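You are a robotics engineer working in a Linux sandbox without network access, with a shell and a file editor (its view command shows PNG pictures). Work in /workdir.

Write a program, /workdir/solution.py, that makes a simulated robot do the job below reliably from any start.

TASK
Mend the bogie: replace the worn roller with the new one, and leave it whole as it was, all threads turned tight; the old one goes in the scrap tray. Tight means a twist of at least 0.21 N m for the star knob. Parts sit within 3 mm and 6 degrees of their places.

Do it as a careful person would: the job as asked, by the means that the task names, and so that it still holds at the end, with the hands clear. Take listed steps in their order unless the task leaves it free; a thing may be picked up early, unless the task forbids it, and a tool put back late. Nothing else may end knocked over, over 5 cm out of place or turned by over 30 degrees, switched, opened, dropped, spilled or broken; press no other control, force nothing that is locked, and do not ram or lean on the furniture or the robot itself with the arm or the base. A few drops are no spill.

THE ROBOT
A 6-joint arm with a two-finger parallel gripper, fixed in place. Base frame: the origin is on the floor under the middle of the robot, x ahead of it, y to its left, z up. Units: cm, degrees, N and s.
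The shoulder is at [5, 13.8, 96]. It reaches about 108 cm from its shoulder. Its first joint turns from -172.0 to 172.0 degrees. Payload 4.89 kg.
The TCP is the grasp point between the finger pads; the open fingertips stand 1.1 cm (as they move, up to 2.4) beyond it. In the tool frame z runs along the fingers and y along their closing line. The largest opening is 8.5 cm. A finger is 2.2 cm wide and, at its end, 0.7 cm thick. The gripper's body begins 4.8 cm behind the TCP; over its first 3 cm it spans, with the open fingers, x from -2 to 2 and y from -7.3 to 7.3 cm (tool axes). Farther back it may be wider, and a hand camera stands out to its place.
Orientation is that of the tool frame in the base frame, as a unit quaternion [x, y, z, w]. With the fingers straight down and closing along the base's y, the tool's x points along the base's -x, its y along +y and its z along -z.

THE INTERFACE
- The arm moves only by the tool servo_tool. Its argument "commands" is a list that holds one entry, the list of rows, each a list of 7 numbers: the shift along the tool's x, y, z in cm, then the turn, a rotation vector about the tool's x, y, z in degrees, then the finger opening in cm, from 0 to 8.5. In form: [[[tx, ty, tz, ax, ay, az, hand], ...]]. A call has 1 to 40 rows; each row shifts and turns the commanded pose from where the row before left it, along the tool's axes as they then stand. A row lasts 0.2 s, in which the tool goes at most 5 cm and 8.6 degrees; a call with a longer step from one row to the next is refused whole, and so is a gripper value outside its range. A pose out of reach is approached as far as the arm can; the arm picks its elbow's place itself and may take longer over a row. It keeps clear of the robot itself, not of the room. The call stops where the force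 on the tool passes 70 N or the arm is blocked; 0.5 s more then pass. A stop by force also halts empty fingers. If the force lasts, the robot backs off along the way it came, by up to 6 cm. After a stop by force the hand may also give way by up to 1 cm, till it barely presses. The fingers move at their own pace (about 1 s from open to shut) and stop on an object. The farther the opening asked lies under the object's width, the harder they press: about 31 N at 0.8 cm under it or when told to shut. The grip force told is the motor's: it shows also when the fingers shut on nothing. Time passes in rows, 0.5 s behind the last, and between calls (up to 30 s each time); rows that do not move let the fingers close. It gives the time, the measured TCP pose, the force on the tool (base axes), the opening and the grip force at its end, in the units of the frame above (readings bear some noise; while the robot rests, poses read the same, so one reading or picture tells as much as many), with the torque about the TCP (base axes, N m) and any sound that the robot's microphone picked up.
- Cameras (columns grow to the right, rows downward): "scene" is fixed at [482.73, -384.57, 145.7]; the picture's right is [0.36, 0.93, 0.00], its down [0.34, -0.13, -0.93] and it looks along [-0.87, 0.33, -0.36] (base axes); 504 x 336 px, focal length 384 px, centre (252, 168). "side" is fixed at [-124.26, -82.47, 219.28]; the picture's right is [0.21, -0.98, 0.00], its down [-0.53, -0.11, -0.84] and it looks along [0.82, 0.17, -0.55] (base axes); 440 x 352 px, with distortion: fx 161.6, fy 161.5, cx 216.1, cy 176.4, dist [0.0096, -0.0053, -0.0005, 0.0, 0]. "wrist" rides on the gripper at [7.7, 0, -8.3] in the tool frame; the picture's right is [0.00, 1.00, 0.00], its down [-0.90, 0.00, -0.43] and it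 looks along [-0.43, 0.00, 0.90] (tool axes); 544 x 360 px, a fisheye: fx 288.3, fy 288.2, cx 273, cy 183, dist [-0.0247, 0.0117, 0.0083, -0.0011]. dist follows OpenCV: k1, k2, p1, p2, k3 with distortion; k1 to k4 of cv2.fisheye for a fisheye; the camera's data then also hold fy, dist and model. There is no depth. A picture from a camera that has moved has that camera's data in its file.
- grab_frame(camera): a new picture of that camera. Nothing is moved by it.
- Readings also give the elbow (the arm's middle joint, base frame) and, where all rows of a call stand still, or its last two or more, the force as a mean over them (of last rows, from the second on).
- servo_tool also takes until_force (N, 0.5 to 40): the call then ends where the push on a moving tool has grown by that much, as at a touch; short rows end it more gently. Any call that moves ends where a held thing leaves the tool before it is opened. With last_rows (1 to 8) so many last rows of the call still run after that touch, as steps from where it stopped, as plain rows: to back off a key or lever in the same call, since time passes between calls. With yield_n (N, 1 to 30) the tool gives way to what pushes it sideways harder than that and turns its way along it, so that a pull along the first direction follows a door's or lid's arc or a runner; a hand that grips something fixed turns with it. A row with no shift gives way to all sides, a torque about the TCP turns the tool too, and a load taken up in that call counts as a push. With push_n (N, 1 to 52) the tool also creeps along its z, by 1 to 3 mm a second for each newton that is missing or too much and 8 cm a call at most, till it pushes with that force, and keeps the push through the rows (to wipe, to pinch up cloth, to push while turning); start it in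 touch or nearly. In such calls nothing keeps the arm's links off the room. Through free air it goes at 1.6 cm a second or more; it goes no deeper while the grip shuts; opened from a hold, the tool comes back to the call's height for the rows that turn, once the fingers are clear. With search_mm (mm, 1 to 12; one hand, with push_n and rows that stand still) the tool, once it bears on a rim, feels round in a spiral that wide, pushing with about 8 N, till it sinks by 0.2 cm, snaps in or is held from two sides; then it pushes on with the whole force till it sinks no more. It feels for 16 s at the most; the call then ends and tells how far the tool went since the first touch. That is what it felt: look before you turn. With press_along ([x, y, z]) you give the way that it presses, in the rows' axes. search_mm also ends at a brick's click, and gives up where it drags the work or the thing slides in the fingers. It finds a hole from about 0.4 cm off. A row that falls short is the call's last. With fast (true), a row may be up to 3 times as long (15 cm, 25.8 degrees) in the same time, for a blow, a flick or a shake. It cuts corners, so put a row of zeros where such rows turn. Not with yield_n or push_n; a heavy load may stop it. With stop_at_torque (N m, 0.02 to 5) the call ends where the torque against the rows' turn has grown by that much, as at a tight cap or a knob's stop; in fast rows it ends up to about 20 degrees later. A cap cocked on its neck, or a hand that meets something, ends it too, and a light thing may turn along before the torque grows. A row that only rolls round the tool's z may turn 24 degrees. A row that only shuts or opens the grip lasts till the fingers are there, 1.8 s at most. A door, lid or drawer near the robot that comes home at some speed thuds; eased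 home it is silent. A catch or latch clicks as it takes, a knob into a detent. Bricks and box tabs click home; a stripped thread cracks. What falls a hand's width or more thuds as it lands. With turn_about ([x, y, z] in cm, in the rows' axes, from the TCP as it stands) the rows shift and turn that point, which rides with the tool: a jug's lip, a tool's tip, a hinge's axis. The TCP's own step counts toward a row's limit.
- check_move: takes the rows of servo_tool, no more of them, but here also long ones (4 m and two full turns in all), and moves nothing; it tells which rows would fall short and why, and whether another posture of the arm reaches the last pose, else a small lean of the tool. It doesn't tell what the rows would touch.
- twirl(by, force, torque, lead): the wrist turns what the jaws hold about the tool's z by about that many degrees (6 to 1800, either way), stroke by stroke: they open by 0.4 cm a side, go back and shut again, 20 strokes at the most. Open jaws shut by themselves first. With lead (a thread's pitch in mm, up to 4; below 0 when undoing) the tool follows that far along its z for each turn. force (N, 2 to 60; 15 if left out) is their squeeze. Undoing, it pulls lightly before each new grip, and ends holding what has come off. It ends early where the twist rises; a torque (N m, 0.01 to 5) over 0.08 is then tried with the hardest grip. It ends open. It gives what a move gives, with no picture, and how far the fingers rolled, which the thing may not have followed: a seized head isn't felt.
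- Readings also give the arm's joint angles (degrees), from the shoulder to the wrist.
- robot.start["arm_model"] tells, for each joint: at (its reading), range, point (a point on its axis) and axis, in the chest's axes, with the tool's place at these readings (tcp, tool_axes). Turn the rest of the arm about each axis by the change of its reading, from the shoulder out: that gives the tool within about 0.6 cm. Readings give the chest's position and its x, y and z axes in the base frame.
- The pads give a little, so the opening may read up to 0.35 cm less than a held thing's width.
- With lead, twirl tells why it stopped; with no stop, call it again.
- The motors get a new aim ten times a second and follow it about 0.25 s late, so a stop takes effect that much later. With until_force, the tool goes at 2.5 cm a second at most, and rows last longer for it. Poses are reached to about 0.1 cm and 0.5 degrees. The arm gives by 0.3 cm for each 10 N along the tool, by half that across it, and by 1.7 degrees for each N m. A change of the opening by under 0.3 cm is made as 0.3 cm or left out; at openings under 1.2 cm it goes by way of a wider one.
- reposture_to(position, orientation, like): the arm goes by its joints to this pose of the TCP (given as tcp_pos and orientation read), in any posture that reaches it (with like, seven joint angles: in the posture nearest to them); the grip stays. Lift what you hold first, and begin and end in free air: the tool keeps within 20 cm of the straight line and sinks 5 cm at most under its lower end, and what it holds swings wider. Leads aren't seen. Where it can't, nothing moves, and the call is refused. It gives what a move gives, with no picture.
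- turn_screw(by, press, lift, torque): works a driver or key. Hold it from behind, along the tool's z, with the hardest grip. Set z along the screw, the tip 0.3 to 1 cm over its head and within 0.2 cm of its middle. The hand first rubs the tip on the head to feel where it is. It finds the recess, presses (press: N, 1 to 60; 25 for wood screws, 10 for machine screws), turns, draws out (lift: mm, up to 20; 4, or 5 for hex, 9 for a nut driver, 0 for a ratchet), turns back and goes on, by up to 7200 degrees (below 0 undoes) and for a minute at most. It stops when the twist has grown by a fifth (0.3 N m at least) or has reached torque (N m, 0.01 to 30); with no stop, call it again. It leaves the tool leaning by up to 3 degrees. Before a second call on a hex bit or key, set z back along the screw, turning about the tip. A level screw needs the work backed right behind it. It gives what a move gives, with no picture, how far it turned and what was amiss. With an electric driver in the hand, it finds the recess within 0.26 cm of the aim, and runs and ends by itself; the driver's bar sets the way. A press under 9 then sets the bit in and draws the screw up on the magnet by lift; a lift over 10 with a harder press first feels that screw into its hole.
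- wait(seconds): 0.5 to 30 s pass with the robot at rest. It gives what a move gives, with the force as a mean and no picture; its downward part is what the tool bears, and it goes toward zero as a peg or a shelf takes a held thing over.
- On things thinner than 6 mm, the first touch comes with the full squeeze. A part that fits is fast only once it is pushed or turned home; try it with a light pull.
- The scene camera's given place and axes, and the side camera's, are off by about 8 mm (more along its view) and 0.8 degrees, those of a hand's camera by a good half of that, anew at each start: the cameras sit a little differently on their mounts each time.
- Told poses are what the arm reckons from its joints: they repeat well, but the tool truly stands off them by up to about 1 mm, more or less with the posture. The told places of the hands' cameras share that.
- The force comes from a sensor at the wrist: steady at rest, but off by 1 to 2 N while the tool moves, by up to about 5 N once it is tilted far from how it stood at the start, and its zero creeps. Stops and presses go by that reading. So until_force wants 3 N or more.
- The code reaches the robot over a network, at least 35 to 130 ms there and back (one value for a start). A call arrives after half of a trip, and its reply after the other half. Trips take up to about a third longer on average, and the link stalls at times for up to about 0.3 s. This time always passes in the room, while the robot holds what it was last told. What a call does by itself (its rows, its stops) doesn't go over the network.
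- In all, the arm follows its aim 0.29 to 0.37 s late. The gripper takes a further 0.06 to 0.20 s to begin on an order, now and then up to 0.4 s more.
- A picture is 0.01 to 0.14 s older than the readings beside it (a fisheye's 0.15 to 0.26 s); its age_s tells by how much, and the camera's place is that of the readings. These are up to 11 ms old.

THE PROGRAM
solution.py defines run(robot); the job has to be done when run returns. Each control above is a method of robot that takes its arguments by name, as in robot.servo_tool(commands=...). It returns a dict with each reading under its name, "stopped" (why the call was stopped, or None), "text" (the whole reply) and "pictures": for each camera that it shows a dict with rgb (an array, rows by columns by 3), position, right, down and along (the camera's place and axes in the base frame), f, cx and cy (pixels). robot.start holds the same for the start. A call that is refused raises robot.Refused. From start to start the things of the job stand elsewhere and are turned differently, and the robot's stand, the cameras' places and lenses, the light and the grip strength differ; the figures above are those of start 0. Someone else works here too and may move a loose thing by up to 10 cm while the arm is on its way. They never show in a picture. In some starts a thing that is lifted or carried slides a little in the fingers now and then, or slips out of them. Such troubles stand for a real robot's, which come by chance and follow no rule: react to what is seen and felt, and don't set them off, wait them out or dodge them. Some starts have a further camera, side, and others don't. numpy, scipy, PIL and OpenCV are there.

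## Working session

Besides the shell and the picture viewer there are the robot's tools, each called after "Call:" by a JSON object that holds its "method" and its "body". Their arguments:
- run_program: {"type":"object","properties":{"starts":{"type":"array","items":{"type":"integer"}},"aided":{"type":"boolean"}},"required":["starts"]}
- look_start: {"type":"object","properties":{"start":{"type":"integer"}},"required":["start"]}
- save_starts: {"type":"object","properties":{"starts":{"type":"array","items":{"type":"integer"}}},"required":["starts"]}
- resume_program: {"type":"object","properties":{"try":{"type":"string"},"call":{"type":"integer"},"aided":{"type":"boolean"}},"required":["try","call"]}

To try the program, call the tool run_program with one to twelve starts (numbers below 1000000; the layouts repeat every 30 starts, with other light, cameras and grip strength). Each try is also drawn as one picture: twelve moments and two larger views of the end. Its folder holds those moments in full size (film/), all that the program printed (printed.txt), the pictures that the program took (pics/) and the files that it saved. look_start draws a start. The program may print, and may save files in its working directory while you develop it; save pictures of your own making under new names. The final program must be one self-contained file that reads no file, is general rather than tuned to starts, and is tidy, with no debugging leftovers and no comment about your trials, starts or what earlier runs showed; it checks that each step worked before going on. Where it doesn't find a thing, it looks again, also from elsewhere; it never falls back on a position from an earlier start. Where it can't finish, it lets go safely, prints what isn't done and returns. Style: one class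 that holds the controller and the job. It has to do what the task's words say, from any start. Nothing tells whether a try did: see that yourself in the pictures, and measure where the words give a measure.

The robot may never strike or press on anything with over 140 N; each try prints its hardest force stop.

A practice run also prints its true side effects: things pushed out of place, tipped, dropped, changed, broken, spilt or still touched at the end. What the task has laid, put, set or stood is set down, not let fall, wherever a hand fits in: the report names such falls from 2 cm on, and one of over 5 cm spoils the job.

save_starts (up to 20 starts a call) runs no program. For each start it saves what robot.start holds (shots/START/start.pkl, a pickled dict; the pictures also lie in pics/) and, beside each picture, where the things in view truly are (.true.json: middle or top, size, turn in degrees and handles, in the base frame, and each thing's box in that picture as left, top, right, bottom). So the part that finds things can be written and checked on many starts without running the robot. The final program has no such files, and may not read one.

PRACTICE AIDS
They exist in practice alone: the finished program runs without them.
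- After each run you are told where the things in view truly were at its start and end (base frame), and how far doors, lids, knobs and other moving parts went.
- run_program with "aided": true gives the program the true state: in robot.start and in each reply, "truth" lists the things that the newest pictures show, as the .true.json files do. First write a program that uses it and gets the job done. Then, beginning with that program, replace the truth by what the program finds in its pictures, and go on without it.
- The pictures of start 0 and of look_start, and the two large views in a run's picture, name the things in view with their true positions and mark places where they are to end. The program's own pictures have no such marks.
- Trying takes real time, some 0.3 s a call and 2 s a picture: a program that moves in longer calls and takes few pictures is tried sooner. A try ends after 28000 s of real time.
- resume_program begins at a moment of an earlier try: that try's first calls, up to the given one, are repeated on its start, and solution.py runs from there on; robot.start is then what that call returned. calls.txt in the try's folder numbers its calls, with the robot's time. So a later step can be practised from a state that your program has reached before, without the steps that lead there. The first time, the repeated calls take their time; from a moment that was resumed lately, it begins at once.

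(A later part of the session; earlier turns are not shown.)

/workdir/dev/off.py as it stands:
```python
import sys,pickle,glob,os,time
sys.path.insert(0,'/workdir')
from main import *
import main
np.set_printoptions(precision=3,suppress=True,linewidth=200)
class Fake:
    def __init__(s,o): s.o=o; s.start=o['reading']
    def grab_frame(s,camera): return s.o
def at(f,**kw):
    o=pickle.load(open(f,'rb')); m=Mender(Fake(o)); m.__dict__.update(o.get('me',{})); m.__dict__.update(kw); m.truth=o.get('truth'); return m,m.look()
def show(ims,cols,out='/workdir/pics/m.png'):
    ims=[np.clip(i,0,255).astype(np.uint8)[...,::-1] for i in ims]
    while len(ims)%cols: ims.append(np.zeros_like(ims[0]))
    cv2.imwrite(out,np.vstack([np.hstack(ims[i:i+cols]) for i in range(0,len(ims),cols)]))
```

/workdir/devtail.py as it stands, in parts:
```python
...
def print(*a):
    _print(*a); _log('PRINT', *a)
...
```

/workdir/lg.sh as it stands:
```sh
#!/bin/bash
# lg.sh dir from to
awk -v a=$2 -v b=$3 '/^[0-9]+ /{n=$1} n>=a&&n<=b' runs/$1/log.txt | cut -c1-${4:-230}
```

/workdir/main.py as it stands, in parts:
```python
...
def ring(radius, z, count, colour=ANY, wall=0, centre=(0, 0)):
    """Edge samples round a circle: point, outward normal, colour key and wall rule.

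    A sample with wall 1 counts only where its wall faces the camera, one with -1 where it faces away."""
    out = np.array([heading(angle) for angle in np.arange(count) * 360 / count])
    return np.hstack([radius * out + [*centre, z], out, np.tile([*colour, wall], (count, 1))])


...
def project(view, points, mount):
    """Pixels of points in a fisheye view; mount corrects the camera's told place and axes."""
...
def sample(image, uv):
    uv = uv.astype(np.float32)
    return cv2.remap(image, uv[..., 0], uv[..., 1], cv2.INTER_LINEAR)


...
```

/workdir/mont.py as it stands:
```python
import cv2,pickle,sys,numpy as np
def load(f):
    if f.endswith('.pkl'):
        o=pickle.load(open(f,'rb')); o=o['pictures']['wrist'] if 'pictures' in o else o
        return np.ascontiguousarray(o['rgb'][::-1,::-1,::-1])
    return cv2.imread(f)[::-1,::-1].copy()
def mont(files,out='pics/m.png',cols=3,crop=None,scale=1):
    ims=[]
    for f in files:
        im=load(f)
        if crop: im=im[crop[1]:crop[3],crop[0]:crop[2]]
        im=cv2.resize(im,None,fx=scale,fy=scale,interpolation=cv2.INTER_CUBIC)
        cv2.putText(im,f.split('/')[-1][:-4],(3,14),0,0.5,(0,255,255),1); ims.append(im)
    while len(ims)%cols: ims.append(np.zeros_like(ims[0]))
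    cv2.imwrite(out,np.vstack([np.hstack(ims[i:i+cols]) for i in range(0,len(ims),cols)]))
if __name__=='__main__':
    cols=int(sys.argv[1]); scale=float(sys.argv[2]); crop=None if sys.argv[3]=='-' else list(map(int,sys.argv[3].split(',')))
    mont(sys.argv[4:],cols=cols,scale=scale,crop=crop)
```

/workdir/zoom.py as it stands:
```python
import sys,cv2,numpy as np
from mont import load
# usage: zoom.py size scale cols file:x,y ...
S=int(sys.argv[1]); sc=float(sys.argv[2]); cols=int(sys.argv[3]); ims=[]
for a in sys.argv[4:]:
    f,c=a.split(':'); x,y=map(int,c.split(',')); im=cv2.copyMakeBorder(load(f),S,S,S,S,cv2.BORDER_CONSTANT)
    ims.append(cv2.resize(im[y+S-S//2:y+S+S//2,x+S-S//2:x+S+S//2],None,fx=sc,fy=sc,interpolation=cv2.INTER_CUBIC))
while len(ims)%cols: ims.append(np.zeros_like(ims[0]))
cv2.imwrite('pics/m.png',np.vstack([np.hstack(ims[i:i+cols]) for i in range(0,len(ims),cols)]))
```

```bash
cd /workdir; python3 zoom.py 80 4 5 runs/012_start42/v031.pkl:272,200 runs/012_start42/v028.pkl:272,200 runs/012_start42/v025.pkl:272,200 runs/012_start30/v036.pkl:272,200 runs/012_start30/v033.pkl:272,200; cat > dev/t9.py <<'E'
from off import *
for f,n in (('42/v031','second knob'),('30/v036','first knob'),('30/v033','second knob')):
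    a,b=f.split('/'); m,v=at(f'../runs/012_start{a}/{b}.pkl'); p=m.things[n]['place']
    for r in (.65,1.2):
        c=sample(v['rgb'],project(v,p+ring(r,1.6,12)[None,:,:3],m.mount))[0]; print(f,r,np.median(c,0))
E
cd dev; python3 t9.py; cd ..; ./lg.sh 012_start33 125 266 | grep -v "^      truth *$" | cut -c1-200 | sed 's/stopped in row/STOP/; s/: the force on.*//'
```

```text
42/v031 0.65 [198.058 198.492 185.371]
42/v031 1.2 [86.916 77.28  71.837]
30/v036 0.65 [211.076 195.986 152.287]
30/v036 1.2 [80.297 71.094 67.418]
30/v033 0.65 [206.411 158.347  49.83 ]
30/v033 1.2 [59.618 54.648 53.225]
125 t 250.8 go<reach_for<lift_off  p [46.05, 65.46, 87.11] tilt [0.1, 0.0] j6 -145.6 F [0.5, -0.3, -0.3] Tz 0.01 gap 7.2 gf 0.2  
126 t 251.9 go<settle<reach_for<lift_off  p [46.04, 65.39, 81.72] tilt [-0.1, -0.2] j6 -145.7 F [0.4, 0.0, 0.3] Tz 0.01 gap 7.2 gf 0.0  
127 t 254.2 feel<reach_for<lift_off {'until_force': 5} p [46.05, 65.37, 78.86] tilt [-0.1, -0.1] j6 -145.7 F [0.6, -0.3, 0.3] Tz 0.02 gap 7.2 gf 0.0  
128 t 255.7 grip<close_on<lift_off  p [46.05, 65.37, 78.87] tilt [-0.1, -0.1] j6 -145.7 F [1.0, -0.2, 0.5] Tz 0.02 gap 5.47 gf 40.8  
129 PIC v020 look<note_hold<close_on<lift_off
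      truth bogie base [41.6, 64.3, 78.1] y14 t0; worn roller [46.1, 65.4, 77.8] y14 t0
      fit note_hold at [46.052, 65.363, 76.377] moved [-0.0, 0.007, 0.0] turn [0.0, 0.0, 0.0] share 0.66
      fit fit_held at [45.653, 65.267, 76.134] moved [0.41, -0.004, -0.244] turn [0.25, -3.6, 0.0] share 0.79
      fit fit_held at [45.647, 65.26, 76.131] moved [0.008, 0.005, -0.003] turn [0.1, -0.09, -0.0] share 0.79
      hold [0.006, 0.003, 2.493] seen [-0.412, 0.003, 2.74]
130 t 259.4 feel<lift_off {'until_force': 12} p [46.01, 65.37, 85.57] tilt [-0.1, -0.1] j6 -145.7 F [0.7, -0.1, -1.8] Tz 0.02 gap 5.47 gf 41.0  
131 t 260.3 go<rise<travel<scrap  p [46.0, 65.36, 89.12] tilt [-0.1, -0.1] j6 -145.7 F [0.2, -0.2, -2.0] Tz 0.01 gap 5.47 gf 41.0  
132 t 262.8 go<travel<scrap  p [61.43, 53.57, 101.06] tilt [0.2, 0.2] j6 -7.1 F [1.3, -0.2, -1.9] Tz 0.02 gap 5.47 gf 40.9  
133 PIC v021 look<scrap
      truth worn roller [61.4, 53.6, 100.0] y-139 t0; scrap tray [65.0, 57.2, 75.6] y3 t0
      spot tray 0.82 [64.809, 57.434, 74.077] 5
134 t 264.5 go<set_down<scrap  p [64.78, 57.41, 100.97] tilt [-0.1, -0.2] j6 -59.9 F [0.2, -0.3, -1.4] Tz 0.01 gap 5.47 gf 40.7  
135 t 266.0 go<set_down<scrap  p [64.75, 57.51, 82.06] tilt [-0.3, 0.2] j6 -59.9 F [0.5, 0.1, -1.2] Tz 0.02 gap 5.47 gf 40.5  
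136 t 268.3 feel<set_down<scrap {'until_force': 5} p [64.8, 57.53, 78.11] tilt [-0.3, 0.2] j6 -59.9 F [0.4, 0.3, -1.4] Tz 0.02 gap 5.47 gf 40.6  
137 t 271.1 feel<set_down<scrap {'until_force': 4} p [64.82, 57.56, 77.0] tilt [-0.1, 0.2] j6 -59.8 F [0.5, -0.7, 0.3] Tz 0.01 gap 5.47 gf 40.5 STOP 11
138 t 272.4 grip<release<set_down<scrap  p [64.82, 57.56, 77.0] tilt [-0.1, 0.2] j6 -59.8 F [0.5, 0.0, 0.6] Tz 0.02 gap 7.12 gf 0.1  
139 t 273.6 go<rise<set_down<scrap  p [64.83, 57.57, 89.08] tilt [0.0, 0.0] j6 -59.8 F [0.7, -0.6, -0.2] Tz -0.01 gap 7.12 gf 0.1  
140 t 276.7 go<travel<locate<pick_up  p [20.52, 50.01, 89.06] tilt [0.1, 0.2] j6 -39.9 F [1.3, 0.7, 0.0] Tz 0.01 gap 7.12 gf 0.0  
141 PIC v022 look<locate<pick_up
      truth roller [20.4, 50.9, 75.5] y9 t0
      spot new roller 0.98 [20.432, 50.82, 74.077] 0
      fit sight at [20.391, 50.878, 74.077] moved [-0.042, 0.057, 0.0] turn [0.0, 0.0, 0.0] share 0.93
142 t 277.9 go<reach_for<pick_up  p [20.38, 50.97, 89.04] tilt [-0.0, -0.4] j6 -39.7 F [0.4, 0.4, 0.0] Tz 0.02 gap 7.12 gf 0.0  
143 t 279.0 go<settle<reach_for<pick_up  p [20.32, 50.83, 79.52] tilt [0.1, 0.2] j6 -40.3 F [-0.3, 0.0, 0.0] Tz 0.01 gap 7.12 gf 0.0  
144 t 279.9 go<settle<reach_for<pick_up  p [20.48, 50.89, 79.39] tilt [-0.3, 0.3] j6 -40.1 F [0.5, 0.2, 0.7] Tz 0.02 gap 7.12 gf 0.0  
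145 t 280.7 go<settle<reach_for<pick_up  p [20.38, 50.93, 79.4] tilt [0.0, -0.3] j6 -39.7 F [-0.4, 1.1, 0.0] Tz 0.02 gap 7.12 gf 0.0  
146 t 283.0 feel<reach_for<pick_up {'until_force': 5} p [20.37, 50.88, 76.58] tilt [0.0, -0.3] j6 -39.7 F [1.1, 0.0, 0.1] Tz 0.02 gap 7.12 gf 0.1  
147 t 284.3 grip<close_on<pick_up  p [20.38, 50.89, 76.6] tilt [0.0, -0.3] j6 -39.8 F [1.7, 0.4, 0.5] Tz 0.02 gap 5.47 gf 40.5  
148 PIC v023 look<note_hold<close_on<pick_up
      truth roller [20.4, 50.9, 75.5] y9 t0
      fit note_hold at [20.336, 50.895, 74.077] moved [0.012, 0.043, 0.0] turn [0.0, 0.0, 0.0] share 0.81
      fit fit_held at [20.317, 51.146, 73.901] moved [0.251, -0.022, -0.176] turn [-0.5, -1.87, 0.0] share 0.88
      fit fit_held at [20.324, 51.153, 73.897] moved [0.006, -0.008, -0.005] turn [-0.18, -0.03, 0.0] share 0.88
      hold [-0.027, 0.042, 2.523] seen [-0.284, 0.011, 2.702]
149 t 285.7 go<rise<pick_up  p [20.31, 50.82, 89.01] tilt [0.1, -0.1] j6 -39.7 F [0.5, -0.1, -1.5] Tz -0.01 gap 5.47 gf 40.8  
150 t 288.0 go<travel<hover<line_up  p [46.13, 65.47, 89.12] tilt [0.1, 0.1] j6 -145.4 F [0.9, 0.3, -1.5] Tz 0.0 gap 5.47 gf 41.4  
151 t 289.3 go<hover<line_up<put_on  p [45.97, 65.37, 85.72] tilt [-0.0, 0.1] j6 -145.9 F [0.9, 0.1, -1.6] Tz 0.02 gap 5.47 gf 40.8  
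152 PIC v024 look<hover<line_up<put_on
      truth bogie base [41.6, 64.3, 78.1] y14 t0; bronze spacer [46.1, 65.4, 75.7] y14 t0; roller [45.9, 65.4, 84.6] y104 t0
      fit track_base at [41.582, 64.253, 74.077] moved [-0.004, -0.032, 0.0] turn [0.0, 0.0, 0.01] share 1.00
      fit fit_held at [45.638, 65.29, 82.988] moved [0.315, -0.04, -0.211] turn [-0.08, -1.82, -0.0] share 0.78
      fit fit_held at [45.635, 65.29, 82.986] moved [0.003, -0.001, -0.002] turn [-0.02, -0.03, 0.0] share 0.78
      check_hold True [-0.027, 0.042, 2.523] [0.0, 0.0, 0.0]
153 t 290.4 go<settle<line_up<put_on  p [46.12, 65.45, 85.24] tilt [-0.0, 0.1] j6 -145.9 F [0.7, 0.1, -1.7] Tz 0.01 gap 5.47 gf 40.8  
154 t 291.3 go<settle<line_up<put_on  p [45.98, 65.38, 85.37] tilt [-0.1, -0.5] j6 -145.8 F [1.2, -0.1, -1.6] Tz 0.01 gap 5.47 gf 40.6  
155 t 292.2 go<settle<line_up<put_on  p [46.11, 65.44, 85.27] tilt [0.0, 0.0] j6 -145.9 F [0.9, 0.4, -1.8] Tz 0.0 gap 5.47 gf 40.8  
156 t 293.1 go<settle<line_up<put_on  p [46.07, 65.34, 85.33] tilt [-0.0, 0.1] j6 -145.9 F [1.1, -0.4, -2.5] Tz 0.01 gap 5.47 gf 40.9  
157 t 293.9 go<settle<line_up<put_on  p [46.02, 65.49, 85.24] tilt [0.0, 0.0] j6 -145.3 F [1.1, -0.7, -1.8] Tz 0.01 gap 5.47 gf 41.1  
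158 t 294.8 go<settle<line_up<put_on  p [46.1, 65.35, 85.34] tilt [-0.0, 0.1] j6 -145.9 F [0.8, 0.5, -1.6] Tz 0.02 gap 5.47 gf 41.0  
159 t 302.5 feel<put_on {'until_force': 6} p [46.13, 65.39, 78.93] tilt [0.1, 0.0] j6 -145.9 F [0.7, -0.4, 0.5] Tz 0.03 gap 5.47 gf 41.0 STOP 35
160 t 303.8 grip<release<put_on  p [46.13, 65.39, 78.93] tilt [0.1, 0.0] j6 -145.9 F [0.3, -0.4, 0.0] Tz 0.03 gap 7.12 gf 0.1  
161 t 305.1 go<rise<travel<locate  p [46.09, 65.37, 89.02] tilt [0.1, 0.1] j6 -145.9 F [1.3, 0.0, 0.1] Tz -0.02 gap 7.12 gf 0.1  
162 t 307.9 go<travel<locate<pick_up  p [21.56, 61.34, 89.18] tilt [-0.1, -0.1] j6 -90.1 F [2.0, 0.5, -0.4] Tz 0.02 gap 4.12 gf 0.0  
163 PIC v025 look<locate<pick_up
      truth bronze spacer [21.6, 61.4, 74.5] y-12 t0
      spot spacer 1.00 [21.671, 61.309, 74.077] 0
      fit sight at [21.605, 61.345, 74.077] moved [0.072, -0.021, 0.0] turn [0.0, 0.0, 0.0] share 0.80
164 t 309.1 go<reach_for<pick_up  p [21.58, 61.33, 89.17] tilt [-0.1, -0.1] j6 -90.2 F [1.9, 0.4, -0.2] Tz 0.02 gap 4.12 gf 0.0  
165 t 310.5 go<settle<reach_for<pick_up  p [21.65, 61.43, 77.92] tilt [-0.1, -0.1] j6 -89.7 F [0.5, 0.4, 0.2] Tz 0.02 gap 4.12 gf 0.0  
166 t 311.3 go<settle<reach_for<pick_up  p [21.61, 61.33, 77.96] tilt [0.6, 0.3] j6 -90.0 F [0.0, 0.5, 0.3] Tz 0.01 gap 4.12 gf 0.1  
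167 t 312.8 feel<reach_for<pick_up {'until_force': 5} p [21.62, 61.33, 76.6] tilt [0.6, 0.3] j6 -90.0 F [0.7, -0.6, -0.1] Tz 0.01 gap 4.12 gf 0.0  
168 t 314.3 grip<close_on<pick_up  p [21.62, 61.33, 76.6] tilt [0.6, 0.3] j6 -90.0 F [0.7, -0.7, 0.1] Tz 0.02 gap 2.33 gf 37.2  
169 PIC v026 look<note_hold<close_on<pick_up
      truth bronze spacer [21.6, 61.3, 74.6] y-12 t0
      fit note_hold at [21.577, 61.308, 74.077] moved [0.029, 0.039, 0.0] turn [0.0, 0.0, 0.0] share 0.81
      fit fit_held at [21.418, 61.393, 73.846] moved [0.18, -0.006, -0.231] turn [-0.01, -1.56, 0.0] share 0.83
      fit fit_held at [21.417, 61.394, 73.845] moved [0.001, 0.0, -0.001] turn [0.01, -0.03, -0.0] share 0.83
      hold [-0.044, 0.063, 2.522] seen [-0.227, 0.06, 2.753]
170 t 315.8 go<rise<pick_up  p [21.67, 61.32, 89.08] tilt [-0.2, -0.1] j6 -90.2 F [0.4, 0.2, 0.0] Tz 0.01 gap 2.33 gf 37.2  
171 t 317.8 go<travel<hover<line_up  p [46.1, 65.45, 89.0] tilt [0.1, 0.0] j6 -145.6 F [0.3, -0.1, -0.3] Tz 0.02 gap 2.33 gf 37.2  
172 t 319.4 go<hover<line_up<put_on  p [45.97, 65.38, 85.75] tilt [0.1, 0.0] j6 -145.6 F [1.9, 1.1, 0.0] Tz 0.03 gap 2.33 gf 36.7  
173 PIC v027 look<hover<line_up<put_on
      truth bogie base [41.6, 64.3, 78.1] y14 t0; bronze spacer [46.0, 65.4, 83.7] y29 t1; roller [46.1, 65.4, 77.8] y104 t0
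      fit track_base at [41.574, 64.281, 74.077] moved [-0.001, 0.029, 0.0] turn [0.0, 0.0, -0.1] share 1.00
      fit fit_held at [45.824, 65.325, 83.033] moved [0.115, -0.048, -0.195] turn [-0.29, 1.75, -0.0] share 0.76
      fit fit_held at [45.827, 65.326, 83.036] moved [-0.003, -0.001, 0.003] turn [-0.13, 0.01, 0.0] share 0.78
      check_hold True [0.025, 0.02, 2.482] [0.4, 3.4, -0.0]
174 t 320.5 go<settle<line_up<put_on  p [45.99, 65.38, 85.2] tilt [0.0, 0.0] j6 -145.6 F [1.0, -0.1, 0.3] Tz 0.02 gap 2.33 gf 36.9  
175 t 325.2 feel<put_on {'until_force': 6} p [46.07, 65.4, 81.91] tilt [-0.1, 0.2] j6 -145.7 F [1.1, -0.8, 0.8] Tz 0.02 gap 2.33 gf 37.0 STOP 19
176 t 326.8 grip<release<put_on  p [46.08, 65.4, 81.91] tilt [-0.3, -0.3] j6 -145.6 F [1.0, -0.7, 0.4] Tz 0.01 gap 4.04 gf 0.0  
177 t 327.9 go<rise<travel<locate  p [46.03, 65.33, 89.03] tilt [-0.1, 0.2] j6 -145.7 F [0.3, 0.1, -0.1] Tz 0.0 gap 4.04 gf 0.1  
178 t 331.2 go<travel<locate<pick_up  p [42.5, 41.38, 89.14] tilt [0.1, -0.2] j6 20.6 F [0.4, 0.4, 0.6] Tz 0.01 gap 5.33 gf 0.0  
179 PIC v028 look<locate<pick_up
      truth bridge plate [42.6, 41.3, 74.4] y14 t0
      spot plate 0.99 [42.57, 41.328, 74.077] 15
      fit sight at [42.541, 41.264, 74.077] moved [-0.045, -0.054, 0.0] turn [0.0, 0.0, -0.83] share 0.94
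180 t 333.0 go<reach_for<pick_up  p [42.53, 41.27, 89.11] tilt [0.3, 0.2] j6 20.3 F [0.2, 0.5, 0.0] Tz 0.0 gap 5.33 gf 0.0  
181 t 334.3 go<settle<reach_for<pick_up  p [42.48, 41.23, 77.54] tilt [-0.3, -0.0] j6 20.2 F [0.9, 0.3, 0.4] Tz 0.01 gap 5.33 gf 0.0  
182 t 335.6 feel<reach_for<pick_up {'until_force': 5} p [42.47, 41.25, 76.5] tilt [-0.3, -0.0] j6 20.3 F [0.6, -0.5, 1.1] Tz 0.03 gap 5.33 gf 0.1  
183 t 337.1 grip<close_on<pick_up  p [42.46, 41.25, 76.51] tilt [-0.2, -0.0] j6 20.3 F [0.2, -0.3, 0.4] Tz 0.03 gap 3.6 gf 41.2  
184 PIC v029 look<note_hold<close_on<pick_up
      truth bridge plate [42.6, 41.3, 74.4] y14 t0
      fit note_hold at [42.489, 41.265, 74.077] moved [0.032, 0.008, 0.0] turn [0.0, 0.0, -0.19] share 0.67
      fit fit_held at [42.64, 41.288, 73.897] moved [0.152, -0.014, -0.18] turn [0.13, -0.43, 0.21] share 0.81
      fit fit_held at [42.64, 41.289, 73.894] moved [0.0, 0.001, -0.003] turn [0.07, -0.02, -0.0] share 0.79
      hold [-0.041, 0.006, 2.432] seen [-0.195, -0.007, 2.615]
185 t 338.6 go<rise<pick_up  p [42.47, 41.2, 88.99] tilt [-0.3, -0.0] j6 20.2 F [1.2, 0.0, -3.6] Tz -0.01 gap 3.6 gf 40.7  
186 t 340.7 go<travel<hover<line_up  p [41.58, 64.31, 89.15] tilt [0.4, -0.1] j6 36.6 F [1.3, 0.1, -3.1] Tz 0.01 gap 3.6 gf 40.5  
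187 t 342.0 go<hover<line_up<put_on  p [41.58, 64.29, 85.58] tilt [-0.1, 0.2] j6 36.9 F [0.7, -0.3, -3.1] Tz 0.03 gap 3.6 gf 41.1  
188 PIC v030 look<hover<line_up<put_on
      truth bogie base [41.6, 64.3, 78.1] y14 t0; bronze spacer [37.1, 63.2, 79.8] y14 t0; roller [37.1, 63.2, 77.8] y14 t0; bridge plate [41.7, 64.3, 83.5] y14 t0
      fit track_base at [41.599, 64.3, 74.077] moved [0.029, 0.012, 0.0] turn [0.0, 0.0, 0.06] share 1.00
      fit fit_held at [41.757, 64.342, 83.006] moved [0.146, -0.008, -0.142] turn [0.03, -0.16, 0.09] share 0.88
      fit fit_held at [41.757, 64.342, 83.006] moved [-0.0, 0.0, 0.0] turn [0.0, 0.0, 0.0] share 0.88
      check_hold True [-0.041, 0.006, 2.432] [0.0, 0.0, 0.0]
189 t 343.1 go<settle<line_up<put_on  p [41.56, 64.28, 85.18] tilt [0.4, -0.1] j6 36.2 F [0.1, -0.3, -3.1] Tz 0.01 gap 3.6 gf 41.1  
190 t 346.4 feel<put_on {'until_force': 6} p [41.55, 64.3, 82.98] tilt [0.1, -0.1] j6 36.2 F [1.2, -0.4, -2.1] Tz 0.03 gap 3.6 gf 41.0 STOP 13
191 t 347.6 grip<release<put_on  p [41.55, 64.31, 82.99] tilt [0.1, -0.1] j6 36.2 F [1.3, -0.1, 0.4] Tz 0.01 gap 5.24 gf 0.1  
192 t 348.8 go<rise<travel<locate  p [41.53, 64.26, 89.11] tilt [0.2, 0.0] j6 36.2 F [1.1, -0.2, -0.6] Tz -0.01 gap 5.24 gf 0.1  
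193 t 350.8 go<travel<locate<pick_up  p [37.52, 48.31, 89.05] tilt [-0.5, -0.1] j6 29.9 F [0.7, -0.2, -1.0] Tz 0.02 gap 4.96 gf 0.1  
194 PIC v031 look<locate<pick_up
      truth star knob [37.7, 48.3, 74.8] y121 t0
      spot second knob 0.97 [37.644, 48.185, 74.077] 0
      fit sight at [37.634, 48.21, 74.077] moved [0.015, -0.022, 0.0] turn [0.0, 0.0, 0.0] share 1.00
195 t 351.9 go<reach_for<pick_up  p [37.69, 48.15, 89.08] tilt [0.3, 0.3] j6 29.8 F [0.9, -0.8, -0.8] Tz 0.01 gap 4.96 gf 0.0  
196 t 353.2 go<settle<reach_for<pick_up  p [37.58, 48.25, 78.43] tilt [-0.1, -0.4] j6 30.4 F [1.3, 0.5, -0.3] Tz 0.02 gap 4.96 gf 0.2  
197 t 354.9 feel<reach_for<pick_up {'until_force': 5} p [37.58, 48.22, 76.66] tilt [-0.1, -0.4] j6 30.4 F [0.3, 0.0, 0.6] Tz 0.02 gap 4.96 gf 0.1  
198 t 356.4 grip<close_on<pick_up  p [37.58, 48.21, 76.67] tilt [-0.1, -0.4] j6 30.4 F [0.2, -0.4, 0.6] Tz 0.02 gap 3.19 gf 34.1  
199 PIC v032 look<note_hold<close_on<pick_up
      truth star knob [37.7, 48.2, 74.8] y121 t1
      fit note_hold at [37.679, 48.219, 74.077] moved [0.099, -0.013, 0.0] turn [0.0, 0.0, 0.0] share 0.96
      fit fit_held at [37.901, 48.259, 73.871] moved [0.225, -0.01, -0.206] turn [-0.27, -2.44, 0.0] share 1.00
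      fit fit_held at [37.905, 48.256, 73.869] moved [0.003, -0.005, -0.003] turn [-0.18, -0.05, -0.0] share 1.00
      hold [-0.106, 0.001, 2.592] seen [-0.335, -0.013, 2.8]
200 t 357.9 go<rise<pick_up  p [37.52, 48.15, 89.06] tilt [-0.2, 0.1] j6 30.1 F [1.2, 0.0, -0.8] Tz 0.0 gap 3.19 gf 33.4  
201 t 360.8 go<travel<hover<line_up  p [46.1, 65.47, 89.1] tilt [0.2, 0.3] j6 -165.0 F [1.3, -0.3, 0.2] Tz 0.01 gap 3.19 gf 34.1  
202 t 362.1 go<hover<line_up<start_thread  p [46.06, 65.35, 85.78] tilt [0.0, -0.1] j6 -164.9 F [0.9, -0.4, -0.1] Tz 0.02 gap 3.19 gf 34.4  
203 PIC v033 look<hover<line_up<start_thread
      truth bogie base [41.6, 64.3, 78.1] y14 t0; roller [46.1, 65.4, 77.8] y104 t0; bridge plate [41.6, 64.3, 80.9] y14 t0; star knob [46.0, 65.3, 83.9] y-39 t0
      fit track_base at [41.557, 64.255, 74.077] moved [-0.052, -0.033, 0.0] turn [0.0, 0.0, -0.08] share 0.98
      fit fit_held at [45.761, 65.146, 83.045] moved [0.254, -0.002, -0.143] turn [-0.69, -0.65, -0.0] share 0.98
      fit fit_held at [45.753, 65.153, 83.043] moved [0.003, -0.01, -0.002] turn [-0.37, -0.05, -0.0] share 1.00
      check_hold True [-0.106, 0.001, 2.592] [0.0, 0.0, 0.0]
204 t 363.1 go<settle<line_up<start_thread  p [46.1, 65.45, 85.39] tilt [0.0, -0.1] j6 -164.9 F [0.9, 0.1, 0.2] Tz 0.02 gap 3.19 gf 34.4  
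205 t 365.2 feel<start_thread<screw_on {'until_force': 4} p [46.12, 65.44, 84.68] tilt [-0.0, -0.3] j6 -164.9 F [1.3, -0.3, 0.4] Tz -0.02 gap 3.19 gf 33.9 STOP 8
206 t 369.7 twist<start_thread<screw_on {'push_n': 3, 'stop_at_torque': 0.15} p [46.09, 65.45, 84.55] tilt [0.1, 0.1] j6 164.9 F [0.8, 0.7, 2.3] Tz 0.04 gap 3.19 gf 33.8  
207 t 371.4 feel<threaded<start_thread<screw_on {'until_force': 5} p [46.09, 65.45, 84.56] tilt [0.3, 0.0] j6 164.9 F [0.0, 0.3, -1.0] Tz -0.01 gap 3.19 gf 33.5 STOP 5
208 t 375.5 go<screw_on  p [46.05, 65.35, 84.73] tilt [-0.2, -0.2] j6 -165.2 F [0.2, 0.3, -0.5] Tz 0.0 gap 4.28 gf 0.1  
209 t 380.6 twist<screw_on {'stop_at_torque': 0.12} p [46.05, 65.33, 84.65] tilt [-0.2, -0.1] j6 165.3 F [1.7, 0.3, 2.5] Tz 0.04 gap 3.17 gf 33.2  
210 t 384.6 go<screw_on  p [46.01, 65.33, 84.6] tilt [-0.4, 0.0] j6 -165.5 F [0.5, 0.3, 0.6] Tz 0.01 gap 4.28 gf 0.1  
211 t 388.9 twist<screw_on {'stop_at_torque': 0.12} p [46.04, 65.33, 84.48] tilt [-0.2, -0.1] j6 164.6 F [0.9, -0.2, -0.1] Tz 0.05 gap 3.17 gf 39.8  
212 t 393.0 go<screw_on  p [46.03, 65.34, 84.47] tilt [0.1, 0.1] j6 -165.2 F [1.1, -0.2, 0.0] Tz 0.03 gap 4.28 gf 0.1  
213 t 397.1 twist<screw_on {'stop_at_torque': 0.12} p [46.04, 65.33, 84.35] tilt [-0.0, -0.2] j6 164.8 F [0.7, 0.1, 3.0] Tz 0.07 gap 3.17 gf 32.8  
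214 t 401.1 go<screw_on  p [46.0, 65.34, 84.28] tilt [0.2, 0.2] j6 -164.8 F [1.0, 0.3, 0.1] Tz 0.02 gap 4.28 gf 0.2  
215 t 405.2 twist<screw_on {'stop_at_torque': 0.12} p [46.03, 65.33, 84.18] tilt [0.2, 0.1] j6 165.1 F [0.8, 0.1, 0.3] Tz 0.06 gap 3.17 gf 32.1  
216 t 409.3 go<screw_on  p [46.05, 65.37, 84.2] tilt [-0.2, -0.1] j6 -165.3 F [0.6, 0.0, -0.3] Tz 0.0 gap 4.28 gf 0.2  
217 t 420.7 twist<screw_on {'stop_at_torque': 0.12} p [46.05, 65.38, 84.1] tilt [-0.1, -0.1] j6 164.9 F [0.1, -0.4, -0.1] Tz 0.03 gap 3.17 gf 40.3  
218 t 425.6 go<screw_on  p [46.04, 65.32, 84.19] tilt [0.0, 0.0] j6 -164.8 F [0.4, -0.2, 0.2] Tz 0.01 gap 4.28 gf 0.0  
219 t 431.3 twist<screw_on {'stop_at_torque': 0.12} p [46.06, 65.4, 84.11] tilt [0.2, 0.0] j6 25.2 F [1.0, 1.0, -0.2] Tz -0.12 gap 3.17 gf 33.4 STOP 21: the torque grew by the amount asked; 
220 t 433.0 go<tighten<screw_on  p [46.06, 65.35, 84.0] tilt [0.2, -0.1] j6 25.0 F [0.7, -0.1, -0.4] Tz 0.03 gap 4.28 gf 0.0  
221 t 434.9 tighten<screw_on  p [45.99, 65.34, 84.02] tilt [0.2, 0.2] j6 29.6 F [1.7, 0.5, 0.6] Tz 0.23 gap 3.17 gf 40.7  
222 t 436.0 tighten<screw_on  p [45.99, 65.35, 84.02] tilt [0.2, 0.1] j6 31.8 F [0.0, -0.2, 0.9] Tz 0.21 gap 3.17 gf 40.5  
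223 t 437.1 tighten<screw_on  p [45.99, 65.35, 84.02] tilt [0.2, 0.1] j6 34.4 F [1.4, -0.1, -0.3] Tz 0.34 gap 3.17 gf 40.5  
224 t 438.3 grip<tighten<screw_on  p [45.98, 65.35, 84.02] tilt [0.2, 0.1] j6 34.9 F [0.9, 0.1, -0.3] Tz 0.02 gap 4.88 gf 0.0  
PRINT second knob tightened to 0.31 N m
225 t 439.4 go<rise<travel<locate  p [45.97, 65.37, 89.12] tilt [0.2, 0.1] j6 34.9 F [0.6, 0.1, -0.2] Tz 0.01 gap 4.88 gf 0.0  
226 t 441.5 go<travel<locate<pick_up  p [45.68, 50.3, 89.1] tilt [-0.2, -0.4] j6 29.7 F [0.7, 0.4, 0.3] Tz 0.02 gap 4.88 gf 0.0  
227 PIC v034 look<locate<pick_up
      truth star knob [45.6, 50.3, 74.8] y119 t0
      spot first knob 0.99 [45.609, 50.351, 74.077] 0
      fit sight at [45.587, 50.318, 74.077] moved [0.017, 0.036, 0.0] turn [0.0, 0.0, 0.0] share 1.00
228 t 442.6 go<reach_for<pick_up  p [45.59, 50.34, 89.1] tilt [0.1, 0.1] j6 30.2 F [0.7, 0.3, 0.5] Tz 0.01 gap 4.88 gf 0.1  
229 t 443.9 go<settle<reach_for<pick_up  p [45.63, 50.34, 78.36] tilt [-0.2, -0.0] j6 29.7 F [0.4, 0.5, 0.3] Tz 0.03 gap 4.88 gf 0.1  
230 t 445.5 feel<reach_for<pick_up {'until_force': 5} p [45.61, 50.27, 76.71] tilt [-0.2, -0.0] j6 29.6 F [1.1, 0.4, 0.0] Tz 0.04 gap 4.88 gf 0.0  
231 t 447.0 grip<close_on<pick_up  p [45.61, 50.26, 76.72] tilt [-0.2, -0.0] j6 29.6 F [1.0, 0.3, 0.4] Tz 0.05 gap 3.19 gf 36.8  
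232 PIC v035 look<note_hold<close_on<pick_up
      truth star knob [45.6, 50.3, 74.8] y118 t0
      fit note_hold at [45.649, 50.273, 74.077] moved [0.04, 0.006, 0.0] turn [0.0, 0.0, 0.0] share 1.00
      fit fit_held at [45.835, 50.297, 73.874] moved [0.187, -0.008, -0.203] turn [-0.08, -1.13, 0.0] share 1.00
      fit fit_held at [45.841, 50.297, 73.869] moved [0.006, -0.001, -0.005] turn [-0.05, -0.09, 0.0] share 1.00
      hold [-0.051, 0.005, 2.642] seen [-0.245, -0.004, 2.85]
233 t 448.5 go<rise<pick_up  p [45.56, 50.24, 89.06] tilt [-0.2, -0.0] j6 29.6 F [0.7, 0.4, -0.2] Tz 0.01 gap 3.19 gf 37.2  
234 t 451.4 go<travel<hover<line_up  p [37.1, 63.23, 89.06] tilt [0.4, 0.1] j6 -164.8 F [0.7, 0.2, 0.0] Tz 0.01 gap 3.19 gf 37.3  
235 t 452.6 go<hover<line_up<start_thread  p [37.08, 63.17, 85.79] tilt [-0.2, -0.2] j6 -164.9 F [0.5, -0.2, 0.1] Tz 0.01 gap 3.19 gf 37.5  
236 PIC v036 look<hover<line_up<start_thread
      truth bogie base [41.6, 64.3, 78.1] y14 t0; roller [37.1, 63.2, 77.8] y14 t0; bridge plate [41.6, 64.3, 80.9] y14 t0; star knob [37.0, 63.1, 83.9] y-34 t1
      fit track_base at [41.562, 64.253, 74.077] moved [0.005, -0.003, 0.0] turn [0.0, 0.0, -0.01] share 1.00
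      fit fit_held at [36.829, 62.964, 82.981] moved [0.261, 0.002, -0.169] turn [-0.1, -0.78, 0.0] share 1.00
      fit fit_held at [36.825, 62.963, 82.977] moved [0.003, -0.001, -0.003] turn [-0.04, -0.04, 0.0] share 1.00
      check_hold True [-0.051, 0.005, 2.642] [0.0, 0.0, 0.0]
237 t 453.7 go<settle<line_up<start_thread  p [37.18, 63.14, 85.41] tilt [-0.1, 0.2] j6 -165.1 F [0.5, -0.3, 0.1] Tz 0.02 gap 3.19 gf 36.7  
238 t 454.6 go<settle<line_up<start_thread  p [37.08, 63.15, 85.43] tilt [0.3, -0.4] j6 -164.8 F [0.2, -0.3, -0.3] Tz 0.01 gap 3.19 gf 37.5  
239 t 455.5 go<settle<line_up<start_thread  p [37.09, 63.27, 85.46] tilt [-0.1, 0.3] j6 -164.5 F [1.0, 0.0, -0.4] Tz 0.02 gap 3.19 gf 37.1  
240 t 456.4 go<settle<line_up<start_thread  p [37.17, 63.14, 85.42] tilt [-0.3, -0.2] j6 -165.0 F [0.5, 0.7, -0.9] Tz 0.03 gap 3.19 gf 37.1  
241 t 457.3 go<settle<line_up<start_thread  p [37.19, 63.24, 85.43] tilt [0.4, 0.1] j6 -164.8 F [0.9, 0.8, -0.1] Tz 0.02 gap 3.19 gf 37.2  
242 t 458.2 go<settle<line_up<start_thread  p [37.04, 63.17, 85.43] tilt [-0.3, -0.2] j6 -164.9 F [1.0, 0.7, 0.0] Tz 0.02 gap 3.19 gf 37.5  
243 t 460.3 feel<start_thread<screw_on {'until_force': 4} p [37.1, 63.19, 84.74] tilt [-0.3, -0.2] j6 -164.9 F [2.0, 1.5, -0.7] Tz 0.01 gap 3.19 gf 37.0 STOP 7
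244 t 464.4 twist<start_thread<screw_on {'push_n': 3, 'stop_at_torque': 0.15} p [37.08, 63.2, 84.61] tilt [0.1, -0.1] j6 165.0 F [0.5, 0.3, 2.8] Tz 0.05 gap 3.19 gf 37.3  
245 t 466.0 feel<threaded<start_thread<screw_on {'until_force': 5} p [37.08, 63.2, 84.61] tilt [0.1, -0.1] j6 165.1 F [0.6, -0.3, -0.6] Tz 0.0 gap 3.19 gf 37.3 STOP 5
246 t 470.1 go<screw_on  p [37.08, 63.2, 84.8] tilt [-0.1, -0.1] j6 -165.2 F [0.7, 0.3, 0.3] Tz 0.01 gap 4.28 gf 0.1  
247 t 474.5 twist<screw_on {'stop_at_torque': 0.12} p [37.09, 63.19, 84.72] tilt [0.0, 0.0] j6 165.1 F [0.5, -0.5, 2.7] Tz 0.04 gap 3.17 gf 32.9  
248 t 478.4 go<screw_on  p [37.06, 63.18, 84.49] tilt [-0.3, -0.1] j6 -165.4 F [1.0, 0.4, -0.3] Tz 0.0 gap 4.28 gf 0.1  
249 t 483.1 twist<screw_on {'stop_at_torque': 0.12} p [37.06, 63.13, 84.4] tilt [0.0, 0.0] j6 164.8 F [1.1, 0.0, 0.6] Tz 0.04 gap 3.17 gf 40.4  
250 t 487.0 go<screw_on  p [37.07, 63.15, 84.48] tilt [-0.2, -0.1] j6 -164.9 F [0.7, 0.1, 0.1] Tz 0.02 gap 4.28 gf 0.0  
251 t 491.2 twist<screw_on {'stop_at_torque': 0.12} p [37.08, 63.13, 84.36] tilt [0.1, 0.1] j6 164.9 F [0.2, -0.3, -0.8] Tz 0.04 gap 3.17 gf 33.6  
252 t 495.5 go<screw_on  p [37.08, 63.15, 84.37] tilt [-0.2, -0.2] j6 -164.9 F [0.9, 0.4, -0.1] Tz 0.0 gap 4.28 gf 0.2  
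253 t 500.4 twist<screw_on {'stop_at_torque': 0.12} p [37.07, 63.16, 84.26] tilt [-0.1, -0.1] j6 165.1 F [0.6, 0.1, -0.4] Tz 0.05 gap 3.17 gf 31.9  
254 t 504.5 go<screw_on  p [37.06, 63.18, 84.27] tilt [-0.4, -0.0] j6 -165.1 F [0.5, 0.6, 0.1] Tz 0.0 gap 4.28 gf 0.1  
255 t 516.7 twist<screw_on {'stop_at_torque': 0.12} p [37.05, 63.15, 84.13] tilt [0.0, 0.2] j6 164.9 F [0.8, 0.7, -2.1] Tz 0.02 gap 3.17 gf 40.4  
256 t 520.7 go<screw_on  p [37.07, 63.17, 84.31] tilt [0.0, -0.1] j6 -164.8 F [0.2, 0.3, 0.5] Tz 0.01 gap 4.28 gf 0.1  
257 t 525.9 twist<screw_on {'stop_at_torque': 0.12} p [37.1, 63.17, 84.27] tilt [0.1, 0.0] j6 19.2 F [0.6, -0.2, -0.6] Tz -0.11 gap 3.17 gf 33.1 STOP 21: the torque grew by the amount asked;
258 t 528.7 go<tighten<screw_on  p [37.09, 63.2, 83.9] tilt [0.1, 0.0] j6 19.1 F [0.1, 0.7, 0.3] Tz 0.02 gap 4.28 gf 0.0  
259 t 530.5 tighten<screw_on  p [37.09, 63.2, 83.9] tilt [0.1, 0.0] j6 23.6 F [0.3, -0.3, 0.8] Tz 0.18 gap 3.17 gf 39.9  
260 t 531.6 tighten<screw_on  p [37.09, 63.2, 83.9] tilt [0.1, 0.0] j6 28.4 F [0.0, 0.5, 0.6] Tz 0.25 gap 3.17 gf 41.1  
261 t 532.7 tighten<screw_on  p [37.09, 63.19, 83.9] tilt [0.1, 0.0] j6 31.0 F [1.3, -0.7, 0.4] Tz 0.22 gap 3.17 gf 40.9  
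262 t 533.8 tighten<screw_on  p [37.09, 63.19, 83.9] tilt [0.1, 0.0] j6 33.3 F [1.8, -0.4, 0.8] Tz 0.3 gap 3.17 gf 40.9  
263 t 534.9 tighten<screw_on  p [37.09, 63.19, 83.9] tilt [0.1, 0.1] j6 35.8 F [1.3, 0.8, 0.0] Tz 0.35 gap 3.17 gf 40.4  
264 t 536.3 grip<tighten<screw_on  p [37.09, 63.19, 83.9] tilt [0.1, 0.1] j6 36.4 F [0.6, 0.2, 0.0] Tz 0.02 gap 4.88 gf 0.1  
PRINT first knob tightened to 0.33 N m
265 t 537.3 go<rise  p [37.07, 63.14, 89.06] tilt [0.1, 0.1] j6 36.3 F [0.5, -0.7, 0.4] Tz 0.0 gap 4.88 gf 0.1  
266 t 538.4 go  p [37.08, 63.18, 99.13] tilt [0.1, 0.0] j6 36.4 F [0.4, -0.4, -0.3] Tz 0.01 gap 4.88 gf 0.0  
PRINT The bogie is mended.
```

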